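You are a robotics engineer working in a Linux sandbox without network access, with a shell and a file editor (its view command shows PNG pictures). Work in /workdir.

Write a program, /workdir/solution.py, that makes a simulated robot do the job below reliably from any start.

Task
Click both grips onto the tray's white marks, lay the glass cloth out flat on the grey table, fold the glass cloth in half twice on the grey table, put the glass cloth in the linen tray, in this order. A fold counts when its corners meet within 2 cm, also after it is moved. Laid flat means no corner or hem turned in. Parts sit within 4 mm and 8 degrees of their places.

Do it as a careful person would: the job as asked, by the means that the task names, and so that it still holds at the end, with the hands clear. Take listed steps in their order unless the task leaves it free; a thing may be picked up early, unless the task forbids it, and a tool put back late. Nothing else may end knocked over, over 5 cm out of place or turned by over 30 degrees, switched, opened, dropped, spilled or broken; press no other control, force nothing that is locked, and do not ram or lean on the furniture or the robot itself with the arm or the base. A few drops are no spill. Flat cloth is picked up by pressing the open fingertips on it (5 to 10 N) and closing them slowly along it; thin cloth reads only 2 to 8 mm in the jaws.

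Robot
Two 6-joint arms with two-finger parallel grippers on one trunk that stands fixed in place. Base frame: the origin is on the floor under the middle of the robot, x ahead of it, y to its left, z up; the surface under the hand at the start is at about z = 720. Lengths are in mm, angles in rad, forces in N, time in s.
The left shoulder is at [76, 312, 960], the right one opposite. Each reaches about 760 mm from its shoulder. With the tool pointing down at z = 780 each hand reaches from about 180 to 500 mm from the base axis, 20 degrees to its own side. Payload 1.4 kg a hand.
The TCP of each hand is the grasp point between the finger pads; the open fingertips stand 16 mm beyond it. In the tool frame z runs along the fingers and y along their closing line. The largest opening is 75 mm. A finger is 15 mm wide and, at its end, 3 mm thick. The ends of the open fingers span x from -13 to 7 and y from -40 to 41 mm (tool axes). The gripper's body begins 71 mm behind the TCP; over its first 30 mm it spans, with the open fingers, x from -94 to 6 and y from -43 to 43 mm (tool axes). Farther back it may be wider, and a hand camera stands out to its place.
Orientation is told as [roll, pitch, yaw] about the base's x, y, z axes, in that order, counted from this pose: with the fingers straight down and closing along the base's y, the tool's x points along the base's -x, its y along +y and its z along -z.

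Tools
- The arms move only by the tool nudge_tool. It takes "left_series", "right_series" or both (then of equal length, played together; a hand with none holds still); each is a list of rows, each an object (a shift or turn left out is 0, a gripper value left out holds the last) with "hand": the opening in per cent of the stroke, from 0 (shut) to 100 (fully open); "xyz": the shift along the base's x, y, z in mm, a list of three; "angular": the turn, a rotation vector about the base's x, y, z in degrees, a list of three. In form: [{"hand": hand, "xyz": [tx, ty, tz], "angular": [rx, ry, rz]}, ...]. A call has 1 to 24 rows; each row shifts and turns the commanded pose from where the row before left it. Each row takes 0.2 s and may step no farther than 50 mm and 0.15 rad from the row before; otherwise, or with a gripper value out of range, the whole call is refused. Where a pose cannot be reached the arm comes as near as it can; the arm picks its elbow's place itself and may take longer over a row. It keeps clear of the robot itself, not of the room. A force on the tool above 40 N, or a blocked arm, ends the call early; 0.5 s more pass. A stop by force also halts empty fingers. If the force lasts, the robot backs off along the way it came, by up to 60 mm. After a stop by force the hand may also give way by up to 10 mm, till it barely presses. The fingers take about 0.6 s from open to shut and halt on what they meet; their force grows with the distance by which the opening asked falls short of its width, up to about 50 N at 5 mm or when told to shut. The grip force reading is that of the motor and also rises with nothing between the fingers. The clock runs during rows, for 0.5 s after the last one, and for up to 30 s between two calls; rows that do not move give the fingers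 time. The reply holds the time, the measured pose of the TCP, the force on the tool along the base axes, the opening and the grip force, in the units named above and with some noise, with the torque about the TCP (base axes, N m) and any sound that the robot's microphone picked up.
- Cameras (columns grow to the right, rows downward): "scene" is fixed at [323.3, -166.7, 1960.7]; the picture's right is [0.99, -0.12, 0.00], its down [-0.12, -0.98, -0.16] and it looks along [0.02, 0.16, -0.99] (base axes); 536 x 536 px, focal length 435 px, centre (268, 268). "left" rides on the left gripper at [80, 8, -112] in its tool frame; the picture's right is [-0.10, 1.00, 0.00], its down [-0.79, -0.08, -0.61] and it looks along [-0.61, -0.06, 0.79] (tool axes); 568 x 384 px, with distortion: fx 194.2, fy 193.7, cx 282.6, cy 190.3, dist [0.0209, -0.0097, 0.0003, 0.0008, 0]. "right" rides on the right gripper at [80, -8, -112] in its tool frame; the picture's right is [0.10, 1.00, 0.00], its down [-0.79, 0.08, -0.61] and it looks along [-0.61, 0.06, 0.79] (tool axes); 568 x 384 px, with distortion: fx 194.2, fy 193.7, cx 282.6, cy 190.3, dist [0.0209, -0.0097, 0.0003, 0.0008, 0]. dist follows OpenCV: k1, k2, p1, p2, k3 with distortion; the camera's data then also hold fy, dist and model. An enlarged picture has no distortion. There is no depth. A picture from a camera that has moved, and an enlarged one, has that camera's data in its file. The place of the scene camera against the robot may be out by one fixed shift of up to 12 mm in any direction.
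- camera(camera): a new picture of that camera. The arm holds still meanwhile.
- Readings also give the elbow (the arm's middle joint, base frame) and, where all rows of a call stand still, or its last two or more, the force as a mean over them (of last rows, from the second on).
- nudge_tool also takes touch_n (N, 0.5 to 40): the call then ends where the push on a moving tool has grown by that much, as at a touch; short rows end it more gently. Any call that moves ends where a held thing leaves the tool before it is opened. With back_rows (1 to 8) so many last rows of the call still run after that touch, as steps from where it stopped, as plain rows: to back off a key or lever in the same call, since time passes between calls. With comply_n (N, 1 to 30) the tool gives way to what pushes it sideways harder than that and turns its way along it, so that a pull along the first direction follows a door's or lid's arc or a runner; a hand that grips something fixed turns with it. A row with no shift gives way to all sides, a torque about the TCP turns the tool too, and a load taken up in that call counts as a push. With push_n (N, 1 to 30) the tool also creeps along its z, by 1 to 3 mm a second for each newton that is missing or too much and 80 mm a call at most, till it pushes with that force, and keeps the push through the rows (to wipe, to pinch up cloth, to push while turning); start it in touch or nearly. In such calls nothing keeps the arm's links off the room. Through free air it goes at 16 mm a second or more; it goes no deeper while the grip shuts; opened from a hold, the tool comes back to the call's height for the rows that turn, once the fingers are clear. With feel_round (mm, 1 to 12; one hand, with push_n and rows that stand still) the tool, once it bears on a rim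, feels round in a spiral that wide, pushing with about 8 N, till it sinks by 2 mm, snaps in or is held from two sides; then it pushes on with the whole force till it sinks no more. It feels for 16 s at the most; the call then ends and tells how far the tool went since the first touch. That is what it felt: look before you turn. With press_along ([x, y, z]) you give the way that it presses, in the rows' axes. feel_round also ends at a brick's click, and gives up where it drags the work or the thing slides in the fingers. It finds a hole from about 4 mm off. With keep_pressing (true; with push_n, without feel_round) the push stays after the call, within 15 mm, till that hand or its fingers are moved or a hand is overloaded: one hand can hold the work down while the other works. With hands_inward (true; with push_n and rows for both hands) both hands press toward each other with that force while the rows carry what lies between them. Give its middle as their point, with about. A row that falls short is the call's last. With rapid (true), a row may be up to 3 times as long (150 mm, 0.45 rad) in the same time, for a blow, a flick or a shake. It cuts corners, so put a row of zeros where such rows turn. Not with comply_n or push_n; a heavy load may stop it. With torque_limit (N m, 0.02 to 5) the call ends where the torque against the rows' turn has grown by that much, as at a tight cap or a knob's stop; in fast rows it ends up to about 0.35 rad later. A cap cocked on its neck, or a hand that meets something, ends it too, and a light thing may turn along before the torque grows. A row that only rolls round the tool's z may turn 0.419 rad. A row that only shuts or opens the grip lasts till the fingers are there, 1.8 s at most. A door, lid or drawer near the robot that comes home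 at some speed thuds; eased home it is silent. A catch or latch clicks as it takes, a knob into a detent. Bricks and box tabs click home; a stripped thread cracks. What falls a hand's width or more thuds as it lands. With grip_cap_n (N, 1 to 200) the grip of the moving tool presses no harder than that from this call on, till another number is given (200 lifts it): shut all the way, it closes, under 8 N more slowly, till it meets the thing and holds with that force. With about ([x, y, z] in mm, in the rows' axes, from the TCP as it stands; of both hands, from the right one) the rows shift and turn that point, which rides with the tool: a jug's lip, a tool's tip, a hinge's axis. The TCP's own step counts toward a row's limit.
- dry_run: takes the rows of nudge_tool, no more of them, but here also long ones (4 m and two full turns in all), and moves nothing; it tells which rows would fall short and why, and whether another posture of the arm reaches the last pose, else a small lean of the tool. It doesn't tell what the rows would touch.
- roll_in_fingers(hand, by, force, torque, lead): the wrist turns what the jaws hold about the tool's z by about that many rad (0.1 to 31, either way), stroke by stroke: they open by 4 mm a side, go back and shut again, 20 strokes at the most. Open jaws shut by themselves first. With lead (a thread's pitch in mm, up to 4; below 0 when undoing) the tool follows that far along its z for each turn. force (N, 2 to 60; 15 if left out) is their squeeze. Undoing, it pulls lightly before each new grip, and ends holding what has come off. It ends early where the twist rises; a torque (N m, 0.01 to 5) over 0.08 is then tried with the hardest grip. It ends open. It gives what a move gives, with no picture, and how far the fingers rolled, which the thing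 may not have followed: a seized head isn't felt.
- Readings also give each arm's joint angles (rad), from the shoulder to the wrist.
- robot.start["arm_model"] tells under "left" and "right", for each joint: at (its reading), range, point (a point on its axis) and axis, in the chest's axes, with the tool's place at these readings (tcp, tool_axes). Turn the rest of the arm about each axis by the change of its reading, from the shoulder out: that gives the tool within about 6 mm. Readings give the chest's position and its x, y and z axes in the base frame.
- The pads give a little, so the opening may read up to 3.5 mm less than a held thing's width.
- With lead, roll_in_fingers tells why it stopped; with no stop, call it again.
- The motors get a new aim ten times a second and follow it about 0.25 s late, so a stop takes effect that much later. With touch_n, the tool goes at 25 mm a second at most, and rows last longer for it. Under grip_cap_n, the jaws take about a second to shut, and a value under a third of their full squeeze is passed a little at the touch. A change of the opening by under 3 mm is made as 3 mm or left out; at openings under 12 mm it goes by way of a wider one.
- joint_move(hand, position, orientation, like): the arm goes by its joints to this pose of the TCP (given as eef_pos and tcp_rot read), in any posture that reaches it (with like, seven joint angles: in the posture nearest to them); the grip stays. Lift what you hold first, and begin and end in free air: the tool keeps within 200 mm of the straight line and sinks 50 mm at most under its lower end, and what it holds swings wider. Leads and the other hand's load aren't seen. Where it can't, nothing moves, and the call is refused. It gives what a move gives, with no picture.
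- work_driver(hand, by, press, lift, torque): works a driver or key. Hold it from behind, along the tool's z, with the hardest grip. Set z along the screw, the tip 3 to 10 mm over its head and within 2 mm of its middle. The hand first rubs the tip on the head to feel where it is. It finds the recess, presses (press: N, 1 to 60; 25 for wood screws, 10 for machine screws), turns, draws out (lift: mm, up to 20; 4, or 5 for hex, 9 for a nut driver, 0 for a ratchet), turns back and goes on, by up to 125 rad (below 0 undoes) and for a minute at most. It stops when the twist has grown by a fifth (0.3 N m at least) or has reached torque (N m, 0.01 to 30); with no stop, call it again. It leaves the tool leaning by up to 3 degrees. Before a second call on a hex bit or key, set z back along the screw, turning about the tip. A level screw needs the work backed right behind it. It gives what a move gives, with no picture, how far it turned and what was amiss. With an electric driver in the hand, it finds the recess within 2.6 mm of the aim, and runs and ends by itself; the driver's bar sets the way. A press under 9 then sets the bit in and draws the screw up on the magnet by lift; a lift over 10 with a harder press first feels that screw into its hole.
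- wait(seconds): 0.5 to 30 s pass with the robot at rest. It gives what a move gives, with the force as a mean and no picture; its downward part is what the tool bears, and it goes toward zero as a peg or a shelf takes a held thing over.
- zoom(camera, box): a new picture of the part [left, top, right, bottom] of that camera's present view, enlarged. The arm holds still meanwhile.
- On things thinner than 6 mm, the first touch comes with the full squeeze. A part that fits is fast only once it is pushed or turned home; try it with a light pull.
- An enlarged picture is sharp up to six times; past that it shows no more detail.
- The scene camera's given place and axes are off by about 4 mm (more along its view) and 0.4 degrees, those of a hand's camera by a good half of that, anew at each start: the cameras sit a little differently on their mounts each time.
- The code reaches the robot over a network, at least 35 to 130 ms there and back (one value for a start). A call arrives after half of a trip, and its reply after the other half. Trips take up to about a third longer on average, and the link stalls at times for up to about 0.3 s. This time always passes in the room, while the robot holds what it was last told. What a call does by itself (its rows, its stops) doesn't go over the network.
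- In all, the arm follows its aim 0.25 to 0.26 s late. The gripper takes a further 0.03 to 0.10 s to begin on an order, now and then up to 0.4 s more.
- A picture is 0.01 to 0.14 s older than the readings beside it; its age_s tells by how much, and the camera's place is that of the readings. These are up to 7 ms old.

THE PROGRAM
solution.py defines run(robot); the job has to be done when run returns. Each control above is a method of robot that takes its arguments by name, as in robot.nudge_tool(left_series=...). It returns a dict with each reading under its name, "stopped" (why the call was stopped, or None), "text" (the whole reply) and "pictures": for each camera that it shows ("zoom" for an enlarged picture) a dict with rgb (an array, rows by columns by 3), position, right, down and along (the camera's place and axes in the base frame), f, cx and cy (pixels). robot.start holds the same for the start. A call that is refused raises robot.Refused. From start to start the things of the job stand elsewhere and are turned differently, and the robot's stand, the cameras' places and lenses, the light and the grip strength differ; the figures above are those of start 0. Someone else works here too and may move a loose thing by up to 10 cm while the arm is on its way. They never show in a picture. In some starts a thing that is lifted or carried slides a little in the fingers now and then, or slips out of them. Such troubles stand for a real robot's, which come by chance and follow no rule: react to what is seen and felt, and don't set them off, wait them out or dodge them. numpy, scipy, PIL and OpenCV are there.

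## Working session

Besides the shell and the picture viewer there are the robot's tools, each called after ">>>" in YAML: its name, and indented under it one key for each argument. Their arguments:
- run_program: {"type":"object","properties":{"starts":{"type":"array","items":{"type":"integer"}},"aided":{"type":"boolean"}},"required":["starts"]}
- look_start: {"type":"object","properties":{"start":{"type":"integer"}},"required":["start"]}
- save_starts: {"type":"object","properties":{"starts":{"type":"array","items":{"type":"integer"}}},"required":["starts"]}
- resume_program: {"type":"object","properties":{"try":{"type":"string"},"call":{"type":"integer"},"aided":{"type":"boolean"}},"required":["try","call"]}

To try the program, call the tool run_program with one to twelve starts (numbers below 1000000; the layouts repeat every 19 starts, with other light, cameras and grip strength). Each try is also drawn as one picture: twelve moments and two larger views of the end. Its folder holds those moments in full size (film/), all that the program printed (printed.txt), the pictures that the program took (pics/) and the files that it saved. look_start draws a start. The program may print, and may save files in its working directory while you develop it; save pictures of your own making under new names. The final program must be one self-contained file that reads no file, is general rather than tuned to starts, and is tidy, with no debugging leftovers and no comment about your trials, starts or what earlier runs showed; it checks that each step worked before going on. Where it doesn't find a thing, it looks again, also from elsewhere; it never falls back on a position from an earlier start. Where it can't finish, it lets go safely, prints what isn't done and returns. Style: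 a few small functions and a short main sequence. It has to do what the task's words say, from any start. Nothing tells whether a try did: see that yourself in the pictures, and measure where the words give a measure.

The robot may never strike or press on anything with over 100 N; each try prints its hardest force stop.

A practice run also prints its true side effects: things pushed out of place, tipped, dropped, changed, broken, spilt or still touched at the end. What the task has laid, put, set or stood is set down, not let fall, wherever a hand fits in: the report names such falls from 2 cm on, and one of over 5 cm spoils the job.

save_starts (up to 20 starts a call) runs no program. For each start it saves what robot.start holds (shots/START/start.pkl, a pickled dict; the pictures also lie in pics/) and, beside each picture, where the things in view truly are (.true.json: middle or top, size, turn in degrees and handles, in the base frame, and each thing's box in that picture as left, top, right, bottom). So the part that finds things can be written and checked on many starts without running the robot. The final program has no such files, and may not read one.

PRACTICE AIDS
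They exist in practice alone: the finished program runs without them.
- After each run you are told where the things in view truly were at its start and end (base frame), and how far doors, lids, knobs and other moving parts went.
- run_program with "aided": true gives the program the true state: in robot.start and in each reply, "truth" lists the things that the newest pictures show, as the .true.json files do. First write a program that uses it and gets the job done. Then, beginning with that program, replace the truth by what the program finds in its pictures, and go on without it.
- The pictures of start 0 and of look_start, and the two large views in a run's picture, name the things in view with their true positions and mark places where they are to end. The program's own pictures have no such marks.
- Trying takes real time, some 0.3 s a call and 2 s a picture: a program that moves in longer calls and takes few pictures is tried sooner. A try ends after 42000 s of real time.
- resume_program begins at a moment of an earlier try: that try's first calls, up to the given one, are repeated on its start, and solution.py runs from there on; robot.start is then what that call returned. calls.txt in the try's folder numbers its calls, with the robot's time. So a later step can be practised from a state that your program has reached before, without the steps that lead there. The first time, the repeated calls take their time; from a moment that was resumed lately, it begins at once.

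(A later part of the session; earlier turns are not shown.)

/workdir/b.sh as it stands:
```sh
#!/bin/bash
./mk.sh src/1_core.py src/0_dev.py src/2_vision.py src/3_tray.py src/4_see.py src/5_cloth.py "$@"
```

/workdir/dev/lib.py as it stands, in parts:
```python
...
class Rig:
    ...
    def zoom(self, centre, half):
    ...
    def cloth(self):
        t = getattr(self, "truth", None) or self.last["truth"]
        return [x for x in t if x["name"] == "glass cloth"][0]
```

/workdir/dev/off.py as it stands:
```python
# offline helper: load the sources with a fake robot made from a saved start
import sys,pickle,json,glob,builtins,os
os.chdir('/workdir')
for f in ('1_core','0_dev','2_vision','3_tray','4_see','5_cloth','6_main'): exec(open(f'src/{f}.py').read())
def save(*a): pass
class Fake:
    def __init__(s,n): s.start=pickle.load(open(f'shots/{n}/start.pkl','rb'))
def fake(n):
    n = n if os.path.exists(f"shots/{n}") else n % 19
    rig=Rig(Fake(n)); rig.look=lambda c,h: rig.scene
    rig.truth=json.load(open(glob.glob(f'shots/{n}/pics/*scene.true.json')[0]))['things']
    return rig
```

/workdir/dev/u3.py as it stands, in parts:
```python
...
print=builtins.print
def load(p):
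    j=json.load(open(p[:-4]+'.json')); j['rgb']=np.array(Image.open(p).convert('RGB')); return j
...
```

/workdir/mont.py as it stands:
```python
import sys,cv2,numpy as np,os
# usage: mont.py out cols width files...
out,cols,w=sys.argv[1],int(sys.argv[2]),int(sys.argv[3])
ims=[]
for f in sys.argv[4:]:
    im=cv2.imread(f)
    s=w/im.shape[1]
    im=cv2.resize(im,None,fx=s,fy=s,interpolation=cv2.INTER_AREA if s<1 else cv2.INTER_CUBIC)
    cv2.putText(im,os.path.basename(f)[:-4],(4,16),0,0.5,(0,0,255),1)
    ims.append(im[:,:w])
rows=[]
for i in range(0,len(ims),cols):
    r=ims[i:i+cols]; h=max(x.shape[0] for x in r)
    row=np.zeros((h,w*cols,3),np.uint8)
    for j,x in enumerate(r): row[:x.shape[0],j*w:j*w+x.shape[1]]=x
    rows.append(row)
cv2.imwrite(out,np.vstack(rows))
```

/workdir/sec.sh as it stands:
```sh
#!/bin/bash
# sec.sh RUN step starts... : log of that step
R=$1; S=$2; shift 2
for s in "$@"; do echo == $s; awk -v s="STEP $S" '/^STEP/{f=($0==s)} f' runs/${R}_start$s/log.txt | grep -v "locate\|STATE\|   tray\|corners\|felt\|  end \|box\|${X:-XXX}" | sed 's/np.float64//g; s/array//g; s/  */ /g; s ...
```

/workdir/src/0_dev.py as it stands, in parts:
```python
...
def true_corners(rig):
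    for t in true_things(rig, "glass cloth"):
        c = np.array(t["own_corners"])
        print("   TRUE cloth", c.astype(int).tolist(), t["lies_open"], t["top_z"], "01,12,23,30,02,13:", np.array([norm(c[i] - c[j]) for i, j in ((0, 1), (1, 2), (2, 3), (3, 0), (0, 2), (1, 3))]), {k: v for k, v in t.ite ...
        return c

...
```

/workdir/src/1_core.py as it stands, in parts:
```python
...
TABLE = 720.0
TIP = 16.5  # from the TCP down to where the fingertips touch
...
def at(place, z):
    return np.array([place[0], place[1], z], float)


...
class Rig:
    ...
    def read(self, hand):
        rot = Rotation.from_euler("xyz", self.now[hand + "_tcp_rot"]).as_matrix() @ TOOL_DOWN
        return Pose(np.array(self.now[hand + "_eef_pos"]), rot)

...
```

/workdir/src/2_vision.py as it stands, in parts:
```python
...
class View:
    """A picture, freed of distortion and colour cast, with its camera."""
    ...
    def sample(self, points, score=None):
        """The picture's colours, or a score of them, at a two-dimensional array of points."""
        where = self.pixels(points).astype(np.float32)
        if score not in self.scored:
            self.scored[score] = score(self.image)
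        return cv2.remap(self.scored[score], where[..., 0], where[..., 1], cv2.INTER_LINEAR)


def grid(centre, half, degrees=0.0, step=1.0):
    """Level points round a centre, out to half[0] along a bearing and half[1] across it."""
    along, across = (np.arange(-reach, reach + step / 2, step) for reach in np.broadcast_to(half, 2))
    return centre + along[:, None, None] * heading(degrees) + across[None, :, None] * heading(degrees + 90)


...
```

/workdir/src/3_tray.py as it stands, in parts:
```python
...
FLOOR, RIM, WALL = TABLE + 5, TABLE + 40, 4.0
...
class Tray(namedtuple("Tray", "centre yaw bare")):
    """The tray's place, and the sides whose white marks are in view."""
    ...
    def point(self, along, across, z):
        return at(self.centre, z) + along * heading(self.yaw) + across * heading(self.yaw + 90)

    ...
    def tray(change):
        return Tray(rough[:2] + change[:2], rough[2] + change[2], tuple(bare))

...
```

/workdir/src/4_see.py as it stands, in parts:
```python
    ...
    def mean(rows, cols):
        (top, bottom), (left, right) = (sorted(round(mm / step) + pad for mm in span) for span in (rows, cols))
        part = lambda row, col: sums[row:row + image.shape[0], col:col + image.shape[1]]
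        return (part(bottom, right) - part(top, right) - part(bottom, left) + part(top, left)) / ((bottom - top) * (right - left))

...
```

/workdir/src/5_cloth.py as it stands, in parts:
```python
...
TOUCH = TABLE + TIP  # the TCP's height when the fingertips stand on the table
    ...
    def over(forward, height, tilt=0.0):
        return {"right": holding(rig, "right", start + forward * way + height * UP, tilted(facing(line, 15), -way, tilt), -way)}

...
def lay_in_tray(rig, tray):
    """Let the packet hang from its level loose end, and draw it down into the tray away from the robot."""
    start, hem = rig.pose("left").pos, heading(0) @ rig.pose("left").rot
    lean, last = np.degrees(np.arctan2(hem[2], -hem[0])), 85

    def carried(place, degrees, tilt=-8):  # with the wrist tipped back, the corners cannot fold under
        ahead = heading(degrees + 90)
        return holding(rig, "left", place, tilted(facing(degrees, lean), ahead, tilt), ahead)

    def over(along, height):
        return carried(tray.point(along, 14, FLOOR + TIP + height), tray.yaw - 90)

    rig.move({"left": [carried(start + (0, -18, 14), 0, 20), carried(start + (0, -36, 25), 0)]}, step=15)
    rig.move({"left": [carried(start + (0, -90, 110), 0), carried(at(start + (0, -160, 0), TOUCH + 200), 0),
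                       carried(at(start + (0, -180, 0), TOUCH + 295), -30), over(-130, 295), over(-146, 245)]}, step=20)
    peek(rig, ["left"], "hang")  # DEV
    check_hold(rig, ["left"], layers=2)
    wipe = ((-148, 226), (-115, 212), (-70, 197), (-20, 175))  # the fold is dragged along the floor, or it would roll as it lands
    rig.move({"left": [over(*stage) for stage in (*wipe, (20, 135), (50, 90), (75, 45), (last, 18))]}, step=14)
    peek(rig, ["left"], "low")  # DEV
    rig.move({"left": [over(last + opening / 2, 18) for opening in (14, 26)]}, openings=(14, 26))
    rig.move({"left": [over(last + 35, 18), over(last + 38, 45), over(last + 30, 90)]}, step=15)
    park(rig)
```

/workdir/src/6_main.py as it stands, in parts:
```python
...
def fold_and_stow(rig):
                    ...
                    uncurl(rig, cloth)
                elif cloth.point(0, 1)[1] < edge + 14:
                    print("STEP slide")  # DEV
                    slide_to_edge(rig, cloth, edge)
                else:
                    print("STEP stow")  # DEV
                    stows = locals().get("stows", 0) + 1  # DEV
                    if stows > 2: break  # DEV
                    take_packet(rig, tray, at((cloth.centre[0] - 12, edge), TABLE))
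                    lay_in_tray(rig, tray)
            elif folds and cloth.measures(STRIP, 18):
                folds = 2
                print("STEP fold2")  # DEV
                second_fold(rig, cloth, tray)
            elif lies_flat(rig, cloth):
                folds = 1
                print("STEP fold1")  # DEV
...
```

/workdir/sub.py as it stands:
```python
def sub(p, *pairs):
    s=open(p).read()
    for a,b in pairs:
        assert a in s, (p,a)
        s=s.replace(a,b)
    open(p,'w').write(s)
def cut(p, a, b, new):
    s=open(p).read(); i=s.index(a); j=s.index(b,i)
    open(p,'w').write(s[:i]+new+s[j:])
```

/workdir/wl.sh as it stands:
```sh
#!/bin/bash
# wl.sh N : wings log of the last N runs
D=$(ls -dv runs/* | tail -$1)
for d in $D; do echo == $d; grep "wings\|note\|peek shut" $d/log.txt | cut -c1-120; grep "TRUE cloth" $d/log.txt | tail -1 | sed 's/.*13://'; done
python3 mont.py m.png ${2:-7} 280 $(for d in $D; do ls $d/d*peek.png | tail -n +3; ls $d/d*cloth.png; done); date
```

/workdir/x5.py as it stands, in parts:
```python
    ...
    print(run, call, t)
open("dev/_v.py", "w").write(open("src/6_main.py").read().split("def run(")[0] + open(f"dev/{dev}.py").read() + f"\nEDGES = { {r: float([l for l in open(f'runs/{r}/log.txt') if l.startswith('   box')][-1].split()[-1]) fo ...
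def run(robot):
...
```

>>> resume_program:
  try: "178_start506"
  call: 520
  aided: true

```text
start 506: the program ran to its end; ended at 552 s after 59 calls; force stops 0; side effects: none; picture: runs/184_start506/film.png
truly, at the start (base frame, mm): linen tray middle [499.0, 259.0, 740.0], turned -95.0 degrees; tray grip middle [451.0, 283.0, 736.0], turned -95.0 degrees; tray grip middle [547.0, 234.0, 736.0], turned -95.0 degrees; glass cloth middle [539.0, -268.0, 738.0], its own corners [[484.0, -154.0, 721.0], [626.0, -178.0, 721.0], [532.0, -300.0, 743.0], [375.0, -360.0, 722.0]], 30% lying open; grey table top [647.0, -61.0, 720.0], turned -90.0 degrees; linen tray top [499.0, 259.0, 725.0], turned -5.0 degrees
truly, at the end (base frame, mm): linen tray middle [642.0, 295.0, 740.0], turned -90.0 degrees; tray grip middle [479.0, 295.0, 759.0], turned -90.0 degrees; tray grip middle [805.0, 295.0, 759.0], turned -90.0 degrees; glass cloth middle [660.0, 314.0, 728.0], its own corners [[777.0, 403.0, 728.0], [775.0, 395.0, 726.0], [770.0, 392.0, 732.0], [775.0, 398.0, 729.0]], 26% lying open; grey table top [647.0, -61.0, 720.0], turned -90.0 degrees; linen tray top [642.0, 295.0, 725.0], turned 0.0 degrees
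```

```bash
cd /workdir && ./wl.sh 2; python3 mont.py m.png 4 450 $(for d in $(ls -dv runs/* | tail -2); do ls $d/d*peek.png | tail -3; ls $d/d*cloth.png | tail -1; done)
```

```text
== runs/183_start106
   peek shut 4.0 [[337, 491, 743]] c0 [267 491 725] 0-3 [-11  -9  -9] 1-2 [-11 -17 -16] 0-1 [-3  8  3] 3-2 [-3  0 -4]
   wings shut ang [13 20 29 30] z [-20 -17  -8  -4] len [67 70 61 58]
   wings lift0 ang [10 13 19 15] z [-21 -13   0   4] len [70 75 65 63]
   wings lift1 ang [13 14  9  2] z [-12  -2  11  11] len [72 76 65 65]
   wings lift2 ang [ 11  -4 -31 -35] z [-10  -5   0   0] len [75 80 70 69]
   wings lift3 ang [  9  -6 -41 -56] z [-11  -5  -3  -7] len [78 82 68 63]
   wings lift4 ang [ -3 -13 -56 -60] z [-15  -8  -7  -4] len [75 80 63 63]
   wings lift5 ang [  2  -9 -44 -47] z [-13  -6  -4  -1] len [71 75 62 64]
   wings lift6 ang [  4  -7 -46 -49] z [-12  -5  -3   0] len [72 75 62 63]
   wings wiped ang [ 16 -10 -38 -46] z [-6 -4 -4 -4] len [72 74 63 61]
   wings low ang [ 20  12 -16 -27] z [-5 10  3  0] len [71 73 65 63]
 [8.7 7.1 6.  4.5 9.4 6.6] {}
== runs/184_start506
   peek shut 4.0 [[342, 446, 742]] c0 [267 442 729] 0-3 [-9 -1 -4] 1-2 [ -8   0 -18] 0-1 [-6  5  7] 3-2 [-5  6 -7]
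   wings shut ang [12 16 17 12] z [-20 -13  -9  -2] len [79 85 76 71]
   wings lift0 ang [7 7 8 4] z [-21 -11  -8  -6] len [82 88 80 73]
   wings lift1 ang [11  8  7  1] z [-14  -4  -2  -2] len [84 88 81 74]
   wings lift2 ang [ 14  -2 -11 -14] z [ -9  -6  -8 -11] len [85 88 81 75]
   wings lift3 ang [  8 -11 -27 -37] z [-11 -11 -14 -17] len [86 87 73 66]
   wings lift4 ang [ -2 -28 -40 -55] z [-12 -20 -23 -27] len [86 85 73 60]
   wings lift5 ang [-12 -64 -74 -84] z [-10 -31 -38 -35] len [79 70 61 57]
   wings lift6 ang [ -7 -65 -71 -79] z [ -9 -34 -38 -34] len [82 66 62 60]
   wings wiped ang [  4 -46 -56 -67] z [ -4 -36 -36 -38] len [83 70 66 56]
   wings low ang [  9   0 -10 -23] z [  0   2  -1 -21] len [84 90 83 75]
 [ 8.5  8.4  8.4  5.5 13.6  4.2] {}
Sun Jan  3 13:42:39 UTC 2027
```

View /workdir/m.png

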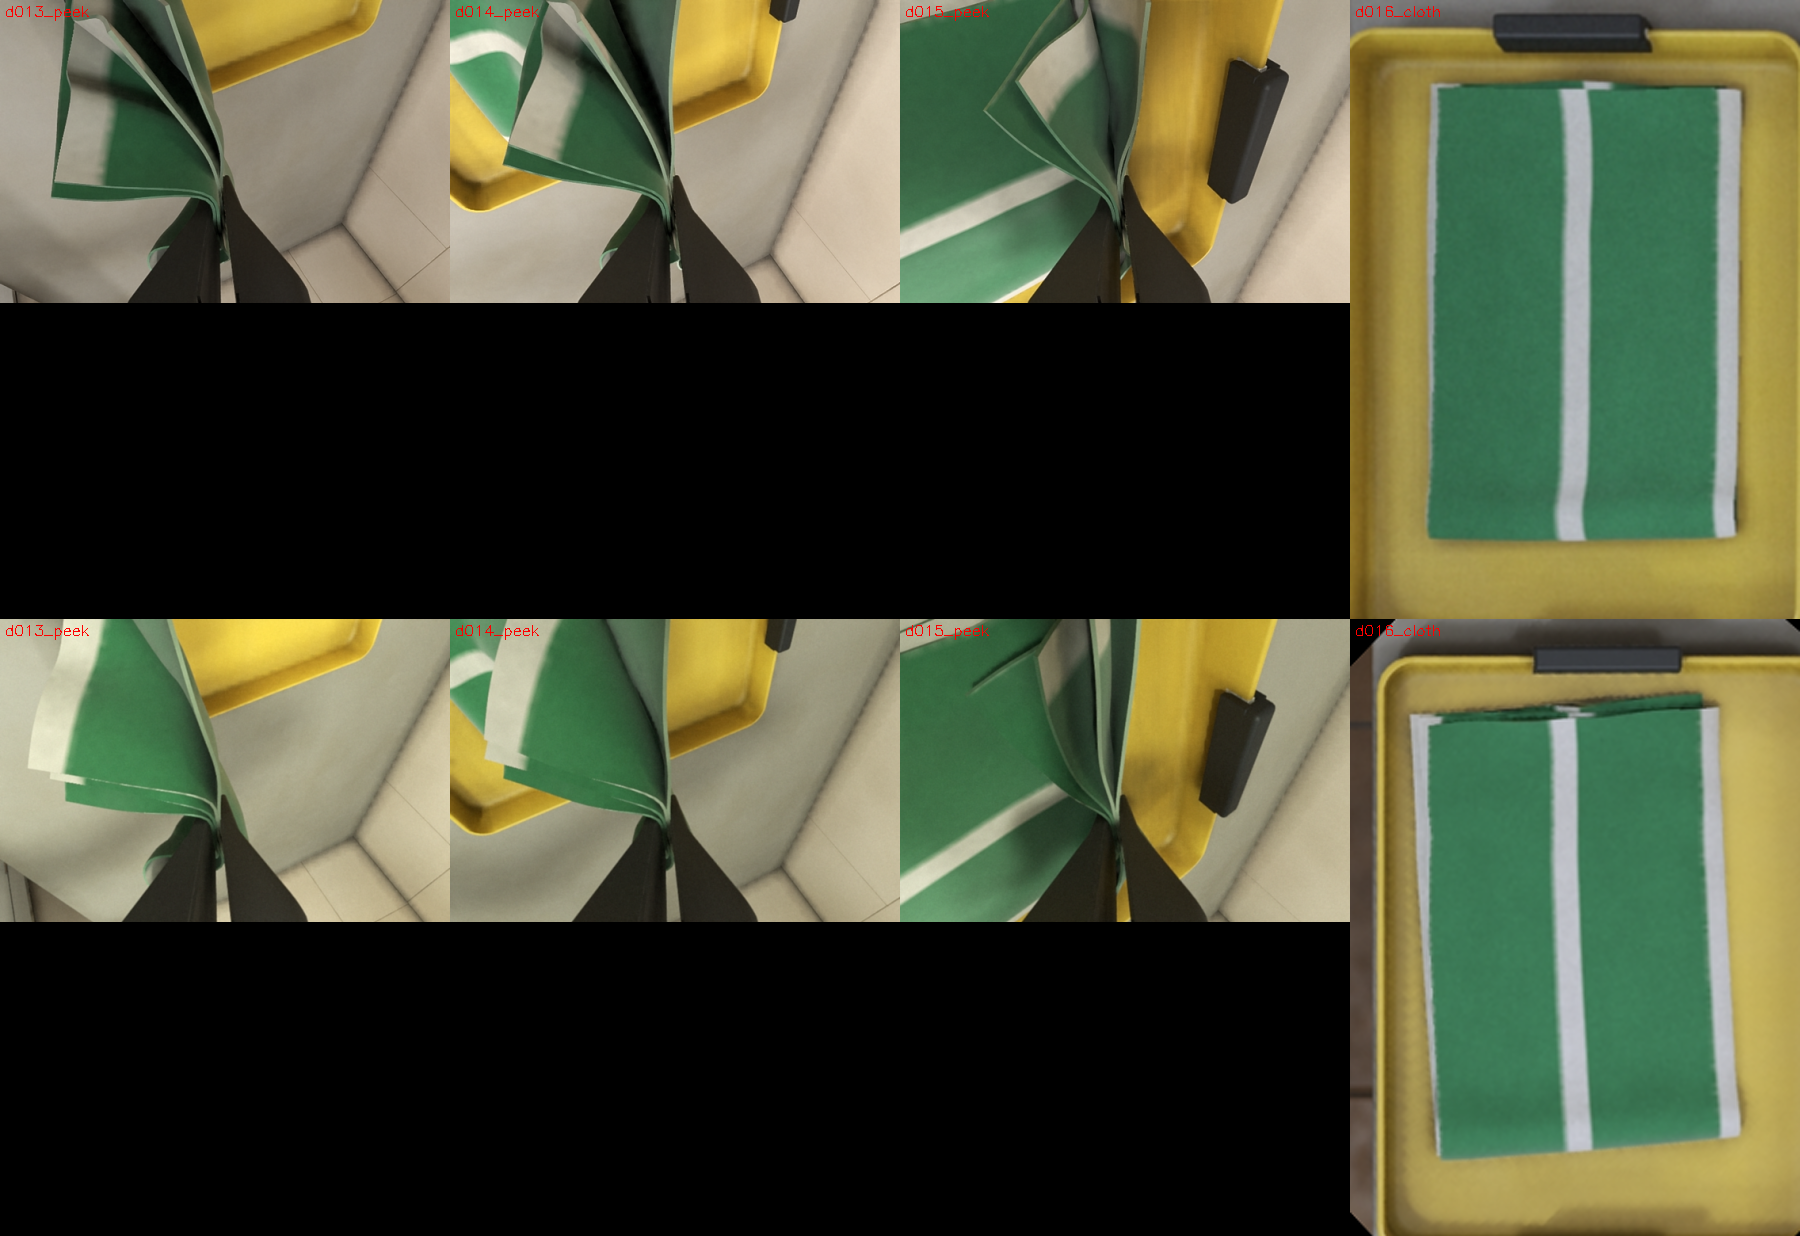

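```bash
cd /workdir && cat > /tmp/e.py <<'E'
import sys; sys.path.insert(0,'/workdir')
from sub import *
sub('src/5_cloth.py',('def carried(place, degrees, tilt=-8):','def carried(place, degrees, tilt=-20):'),
('''    def over(along, height):
        return carried(tray.point(along, 14, FLOOR + TIP + height), tray.yaw - 90)
''','''    def over(along, height):
        return carried(tray.point(along, 14, FLOOR + TIP + height), tray.yaw - 90, -20 if height > 100 else -8)
'''),('carried(start + (0, -36, 25), 0)]','carried(start + (0, -36, 25), 0, -8)]'),
('carried(start + (0, -90, 110), 0), carried(at(start + (0, -160, 0), TOUCH + 200), 0),','carried(start + (0, -112, 104), 0), carried(at(start + (0, -195, 0), TOUCH + 192), 0),'))
sub('src/6_main.py',('at((cloth.centre[0] - 12, edge), TABLE)','at((cloth.point(0, 1)[0] - 9, edge), TABLE)'))
E
python3 /tmp/e.py; grep -B8 -A6 "joint 4" runs/178_start508/log.txt | cut -c1-200; W=150 ./sec.sh 178 fold1 502 | sed 's/c0 .0 0 0.*//'; grep "edges" runs/178_start502/log.txt; awk '/^STEP fold1/{f=1} /^STEP fold2/{f=0} f' runs/178_start502/log.txt | grep "felt\|locate"| sed 's/np.float64//g; s/array//g; s/  */ /g' | cut -c1-170; for s in 502 503; do grep "box\|shows\|sides" runs/178_start$s/log.txt | head -14 | cut -c1-150; done; python3 mont.py m.png 4 480 runs/178_start502/pics/000_scene.png $(ls runs/178_start502/d*cloth.png | sed -n 3p) $(ls runs/178_start503/d*cloth.png | sed -n 3p) runs/178_start506/d05[678]_peek.png $(ls runs/178_start504/d*cloth.png | sed -n '4,5p')
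```

```text
      held -1.5 -1.4 width 13.4
   locate#9 left chg [-0.3 -0.3 -0.3] [0.  0.  0.2] err [14.   1.2  0.5] [ 1.1 -1.1  0. ] sd [0.4 2.  2.3] [0.5 0.3 0.3] fit 240 / 344 chi 0.2
      in 0 2 [-1.  -1.2 10.8]
      in 0 9 [-1.4 -0.8  9.2]
      in 1.4 2 [-1.2 -1.2  2.5]
      press -0.5 9 [-1.  -2.1 -1.5] 10.1
   note: 80.4 ['heard: snap']
      press -0.5 16 [-1.3 -2.  -3.6] 17.8
   note: 84.5 ['left hand out of reach, approached as far as the arm can: row 2 (row 2: joint 4 at its end (1 is at the shoulder); short by 33.0 mm and 0.0 rad)']
   tray [420.4 237.3] 7.78 []
   tray [420.4 237.3] 7.77 []
   edges 423.4704868952286 []
   fingers left 2.75 -2.1 4.583333333333333
   locate#10 left chg [-2.4 -1.1  1.6] [ 0.6  0.4 -0.1] err [15.3 -3.   0.1] [ 0.1 -1.6  0.3] sd [1.2 0.8 2.1] [0.3 0.3 0.3] fit 303 / 451 chi 3.4
      holding left [335.  54. 830.] 0 -5
== 502
STEP fold1
 peek pressed [[465, 125, 736]] 
 peek gathered [[466, 124, 736]] 
 shut [([-0.7, 0.2, 2.7])]
 peek pinched [2.2] [[465, 126, 758]] 
 lopsided left 65.0 -51.2
 peek pressed [[467, -332, 736]] 
 peek gathered [[476, -333, 735]] 
 shut [([ 6.5, -0.6, 3.2])]
 peek pinched [0.0] [[468, -332, 757]] 
 RETRY middle right 0.0
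 peek opened [[457, -333, 738]] 
 peek pressed [[466, -332, 736]] 
 peek gathered [[473, -333, 735]] 
 shut [([ 4.2, -0.8, 3.5])]
 peek pinched [1.9] [[468, -332, 758]] 
 lopsided right 57.7 -63.5
 RETRY middle right 1.9
 peek opened [[460, -333, 738]] 
 peek pressed [[460, -331, 737]] 
 peek gathered [[468, -332, 735]] 
 shut [([ 2.4, -1. , 2. ])]
 peek pinched [0.0] [[455, -332, 751]] 
 RETRY middle right 0.0
 peek opened [[451, -333, 738]] 
 peek pressed [[465, -331, 736]] 
 peek gathered [[468, -332, 736]] 
 shut [([1.4, 0.9, 3.9])]
 peek pinched [2.4] [[464, -330, 757]] 
 lopsided right 68.0 -48.5
 holding left [262. 112.1 904.5] -7 0
 holding right [ 262. -356.8 918.5] -7 -5
 peek hang [[265, 108, 908], [264, -353, 918]] 
 holding left [268. 112.1 895.5] -7 0
 holding right [ 268. -356.8 909.5] -7 0
 peek touch [[345, 109, 872], [343, -354, 883]] 
   edges 420.70166252815784 []
 locate#60 left chg [2.7 4.6 0. ] [ 0.7 -0.5 -0.4] err [ 8. -1.8 -2.8] [-2.5 2. 5.1] sd [0.6 0.8 0.6] [0.4 0.2 0.2] fit 831 / 845 chi 1.9
 locate#61 right chg [11.5 15.4 -0.7] [ 1.4 -2.1 0.9] err [ -2.9 -17.3 -1.1] [-2.5 3.3 0.7] sd [0.8 0.9 0.8] [0.4 0.3 0.2] fit 809 / 1022 chi 19.3
 locate#62 left chg [1.2 0.9 1.1] [-0. -0.1 0.1] err [10.5 2.9 -2.7] [-1.7 1.6 4.6] sd [0.4 0.4 0.4] [0.3 0.1 0.1] fit 778 / 820 chi 1.2
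 locate#63 right chg [ 2.4 3.1 -0.4] [ 0.3 -0.1 -0.2] err [ 8.3 -1.9 -1.8] [-1. 1.3 1.7] sd [0.6 0.5 0.6] [0.5 0.3 0.2] fit 525 / 901 chi 6.0
 felt [((0.3), (0.41))] [13.3] [([-1.1, -0.9, -0. ])]
 felt [((1.9), (0.14))] [15.3] [([ 1.4, -0.5, -0.1])]
 felt [((0.1), (-0.13))] [12.4] [([ 1. , -0.8, -0. ])]
 felt [((-0.2), (-0.6))] [15.0] [([-0.8, 0.3, 0. ])]
 felt [((0.5), (0.21))] [14.1] [([-0. , 0. , -0.1])]
   box [ 503.6 -291.8  722. ] [292.5 194.7] -27.6 folds 0 edge 420.70166252815784
   box [ 497.3 -235.2  722. ] [403.4 236. ] -10.0 folds 0 edge 420.70166252815784
   box [ 473.7 -100.4  722. ] [487.8 321.5] 0.5 folds 0 edge 420.70166252815784
   shows [(0.9, [-14.3, -13.3], 10, 'left', True)]
   shows [(0.94, [-13.6, 13.4], 0, 'right', True)]
   shows [(0.91, [-6.6, -1.0], 175, 'left', False)]
   shows [(0.96, [-7.1, -4.2], -174, 'right', False)]
   sides [461.1 328.7 484.6 328.8]
   box [ 477. -102.  722.] [488.7 322.2] 0.5 folds 0 edge 420.70166252815784
   shows [(0.88, [-12.4, -12.6], 0, 'left', True)]
   shows [(0.95, [-14.5, 5.4], 0, 'right', True)]
   shows [(0.89, [-4.5, -0.5], -179, 'left', False)]
   shows [(0.96, [-7.0, -5.2], -174, 'right', False)]
   sides [470.7 332.3 484.1 327.7]
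   box [ 545.1 -340.8  722. ] [294.1 196.8] -27.9 folds 0 edge 367.4792280318652
   box [ 536.8 -284.5  722. ] [393.3 241.2] -9.2 folds 0 edge 367.4792280318652
   box [ 464.8 -178.   722. ] [487.7 323.6] 0.7 folds 0 edge 367.4792280318652
   shows [(0.82, [-9.4, -7.6], 0, 'left', True)]
   shows [(0.96, [-14.8, 10.6], -4, 'right', True)]
   shows [(0.92, [-7.5, 0.1], 175, 'left', False)]
   shows [(0.97, [-9.4, -1.4], -174, 'right', False)]
   sides [469.5 330.9 486.3 323.8]
   box [ 473.1 -178.2  722. ] [494.1 322.1] 2.1 folds 0 edge 367.4792280318652
   shows [(0.96, [-13.5, -1.0], 2, 'left', True)]
   shows [(0.94, [-13.7, 4.0], 2, 'right', True)]
   shows [(0.9, [-8.5, -0.1], 177, 'left', False)]
   shows [(0.93, [-2.2, -7.6], -177, 'right', False)]
   sides [489.1 327.1 486.4 333.1]
```

View /workdir/m.png

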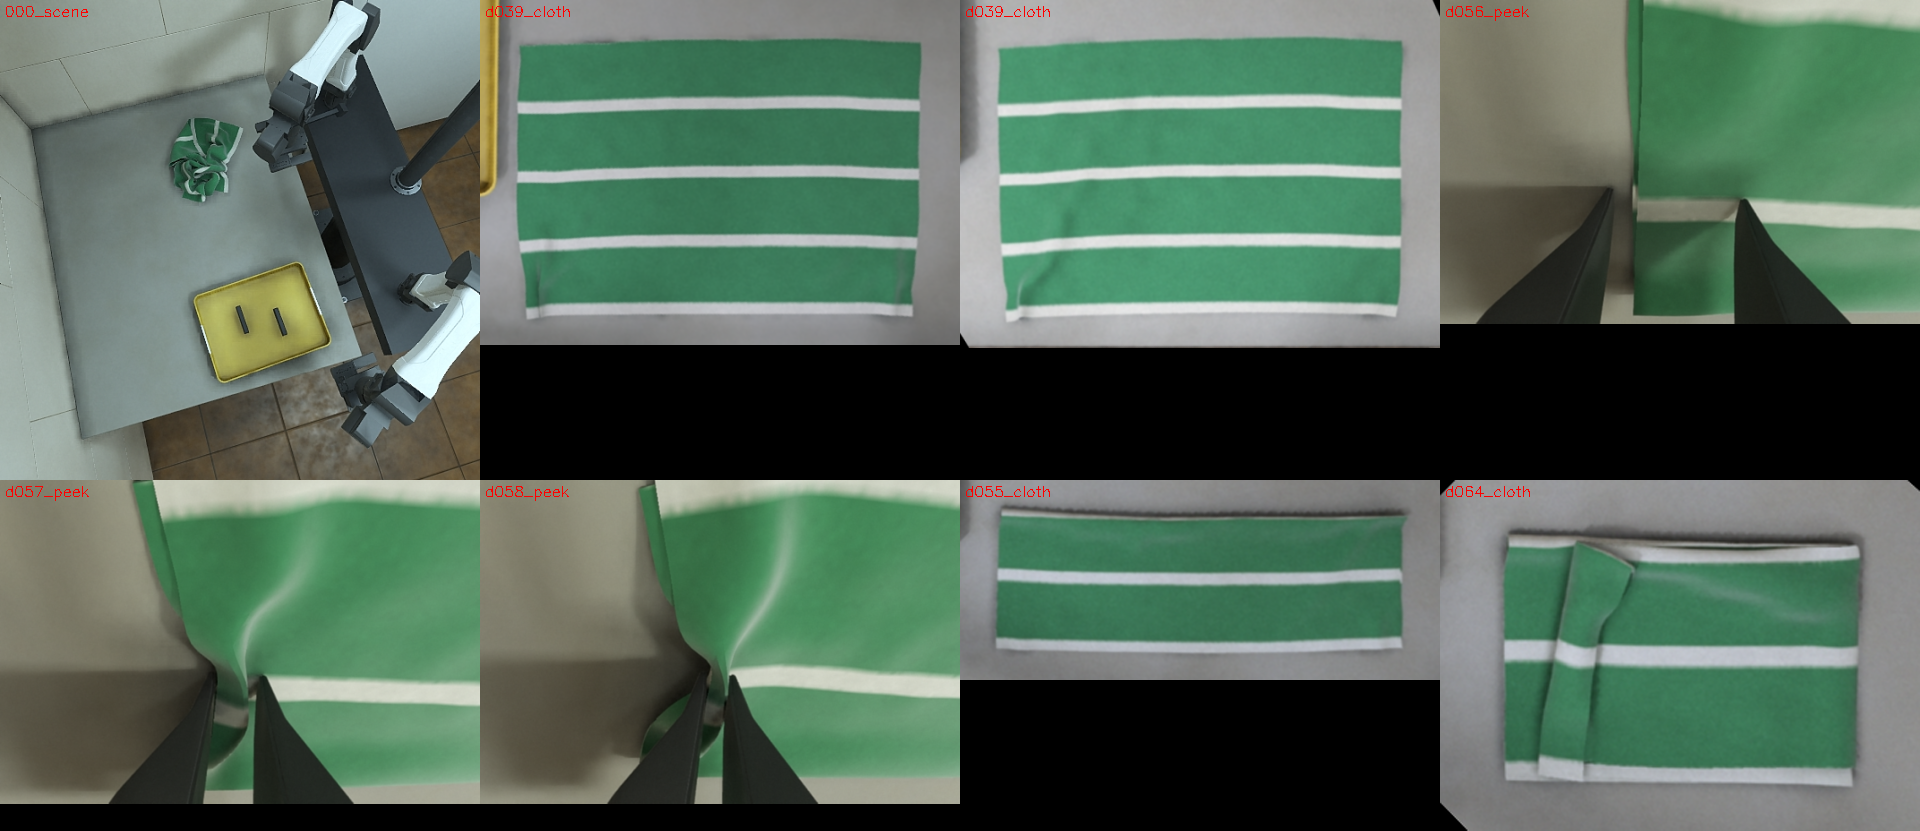

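```bash
cd /workdir && for R in 165 171 177 178; do echo -n "$R: "; for f in runs/${R}_start*/log.txt; do grep -h "sides" $f | awk '{printf "%s,", substr($2,2)}'; echo -n " "; done; echo; done; for R in 171 177; do for f in runs/${R}_start*/log.txt; do awk '/TRUE cloth/{l=$0} /^STEP fold1/{print l}' $f | sed 's/.*\]\] //' | cut -c1-62; done; done | tr '\n' ';' | sed 's/01,12,23,30,02,13://g'; cat > dev/u5.py <<'E'
exec(open('/workdir/dev/u3.py').read().split("if __name__")[0])
d='runs/178_start502'
Z=sorted(glob.glob(d+'/pics/*zoom.png'))
L=open(d+'/log.txt').read().split('SEARCH')[0]; t=[l for l in L.split('\n') if l.startswith('   tray')]; n=2*len(t)
import re
v=[float(x) for x in re.findall(r'-?\d+\.?\d*',t[-1])]; tray=Tray(np.array(v[:2]),v[2],())
ims=[]
for p in Z[n:n+3]:
    view=View(load(p)); points=grid(tray.point(50,170,TABLE),(180,130))
    im=view.sample(points); ims+= [im, np.dstack([255*(view.sample(points,brownness)>0)]*3)]
    print(p, im[100:250,200:250].mean((0,1)), im[100:250,100:110].mean((0,1)))
cv2.imwrite('m.png',np.clip(np.hstack(ims),0,255).astype(np.uint8)[:,:,::-1])
E
python3 dev/u5.py
```

```text
165: 489.4, 475.6, 491., 484.4, 489.2, 487.1,  475., 492.6, 496.5,  488.6, 
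171: 470.8, 496.6, 488.4, 494., 485., 493.8, 493., 498.8, 484.8, 490.5, 470.9, 490.7, 
177:   490.1, 489.6, 491.1, 490.8, 482.2, 476.3, 489.7,  496.2, 486.6, 
178:  472.1, 461.1,470.7, 469.5,489.1, 489.2, 490.2, 492., 499., 474.1, 494.7, 492.,  
0.97 736.0  [334.  485.3 330.2 473.4 597.3 5;1.0 726.0  [331.2 489.  331.1 493.  596.9 58;0.99 726.0  [333.  487.1 333.1 493.1 595.2 5;0.99 726.0  [330.2 487.  334.  493.  596.3 5;0.99 729.0  [334.1 484.5 331.2 489.6 594.6 5;0.99 727.0  [331.  486.2 333.  493.1 597.9 5;0.98 727.0  [333.1 484.1 334.  491.1 599.3 5;0.99 726.0  [334.3 487.1 330.1 494.  596.9 5;0.98 733.0  [333.  488.1 332.  481.2 595.4 5;0.99 726.0  [330.1 487.6 333.3 493.5 596.4 5;0.97 735.0  [332.7 487.3 334.  471.2 581.6 5;0.98 727.0  [333.  489.  332.  491.1 597.5 5;0.99 727.0  [333.  488.  332.  491.1 596.7 5;0.99 726.0  [334.1 488.  334.  494.  600.2 5;0.99 726.0  [333.  486.1 333.  492.  597.2 5;0.97 727.0  [330.  485.6 331.2 492.5 596.4 5;0.98 734.0  [329.  484.  334.1 477.  587.2 5;0.99 734.0  [329.1 487.1 336.  475.  586.  5;0.99 727.0  [332.1 487.  333.  493.  598.8 5;0.99 726.0  [333.  487.4 333.1 492.4 598.5 5;0.99 727.0  [334.  486.4 333.2 494.4 599.1 5;runs/178_start502/pics/095_zoom.png [119.7 103.3  92.3] [136.1 137.3 137.7]
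runs/178_start502/pics/096_zoom.png [5.8 5.  4.6] [138.7 139.3 139. ]
runs/178_start502/pics/097_zoom.png [107.1 104.9 102.1] [123.4 140.9 153.8]
```

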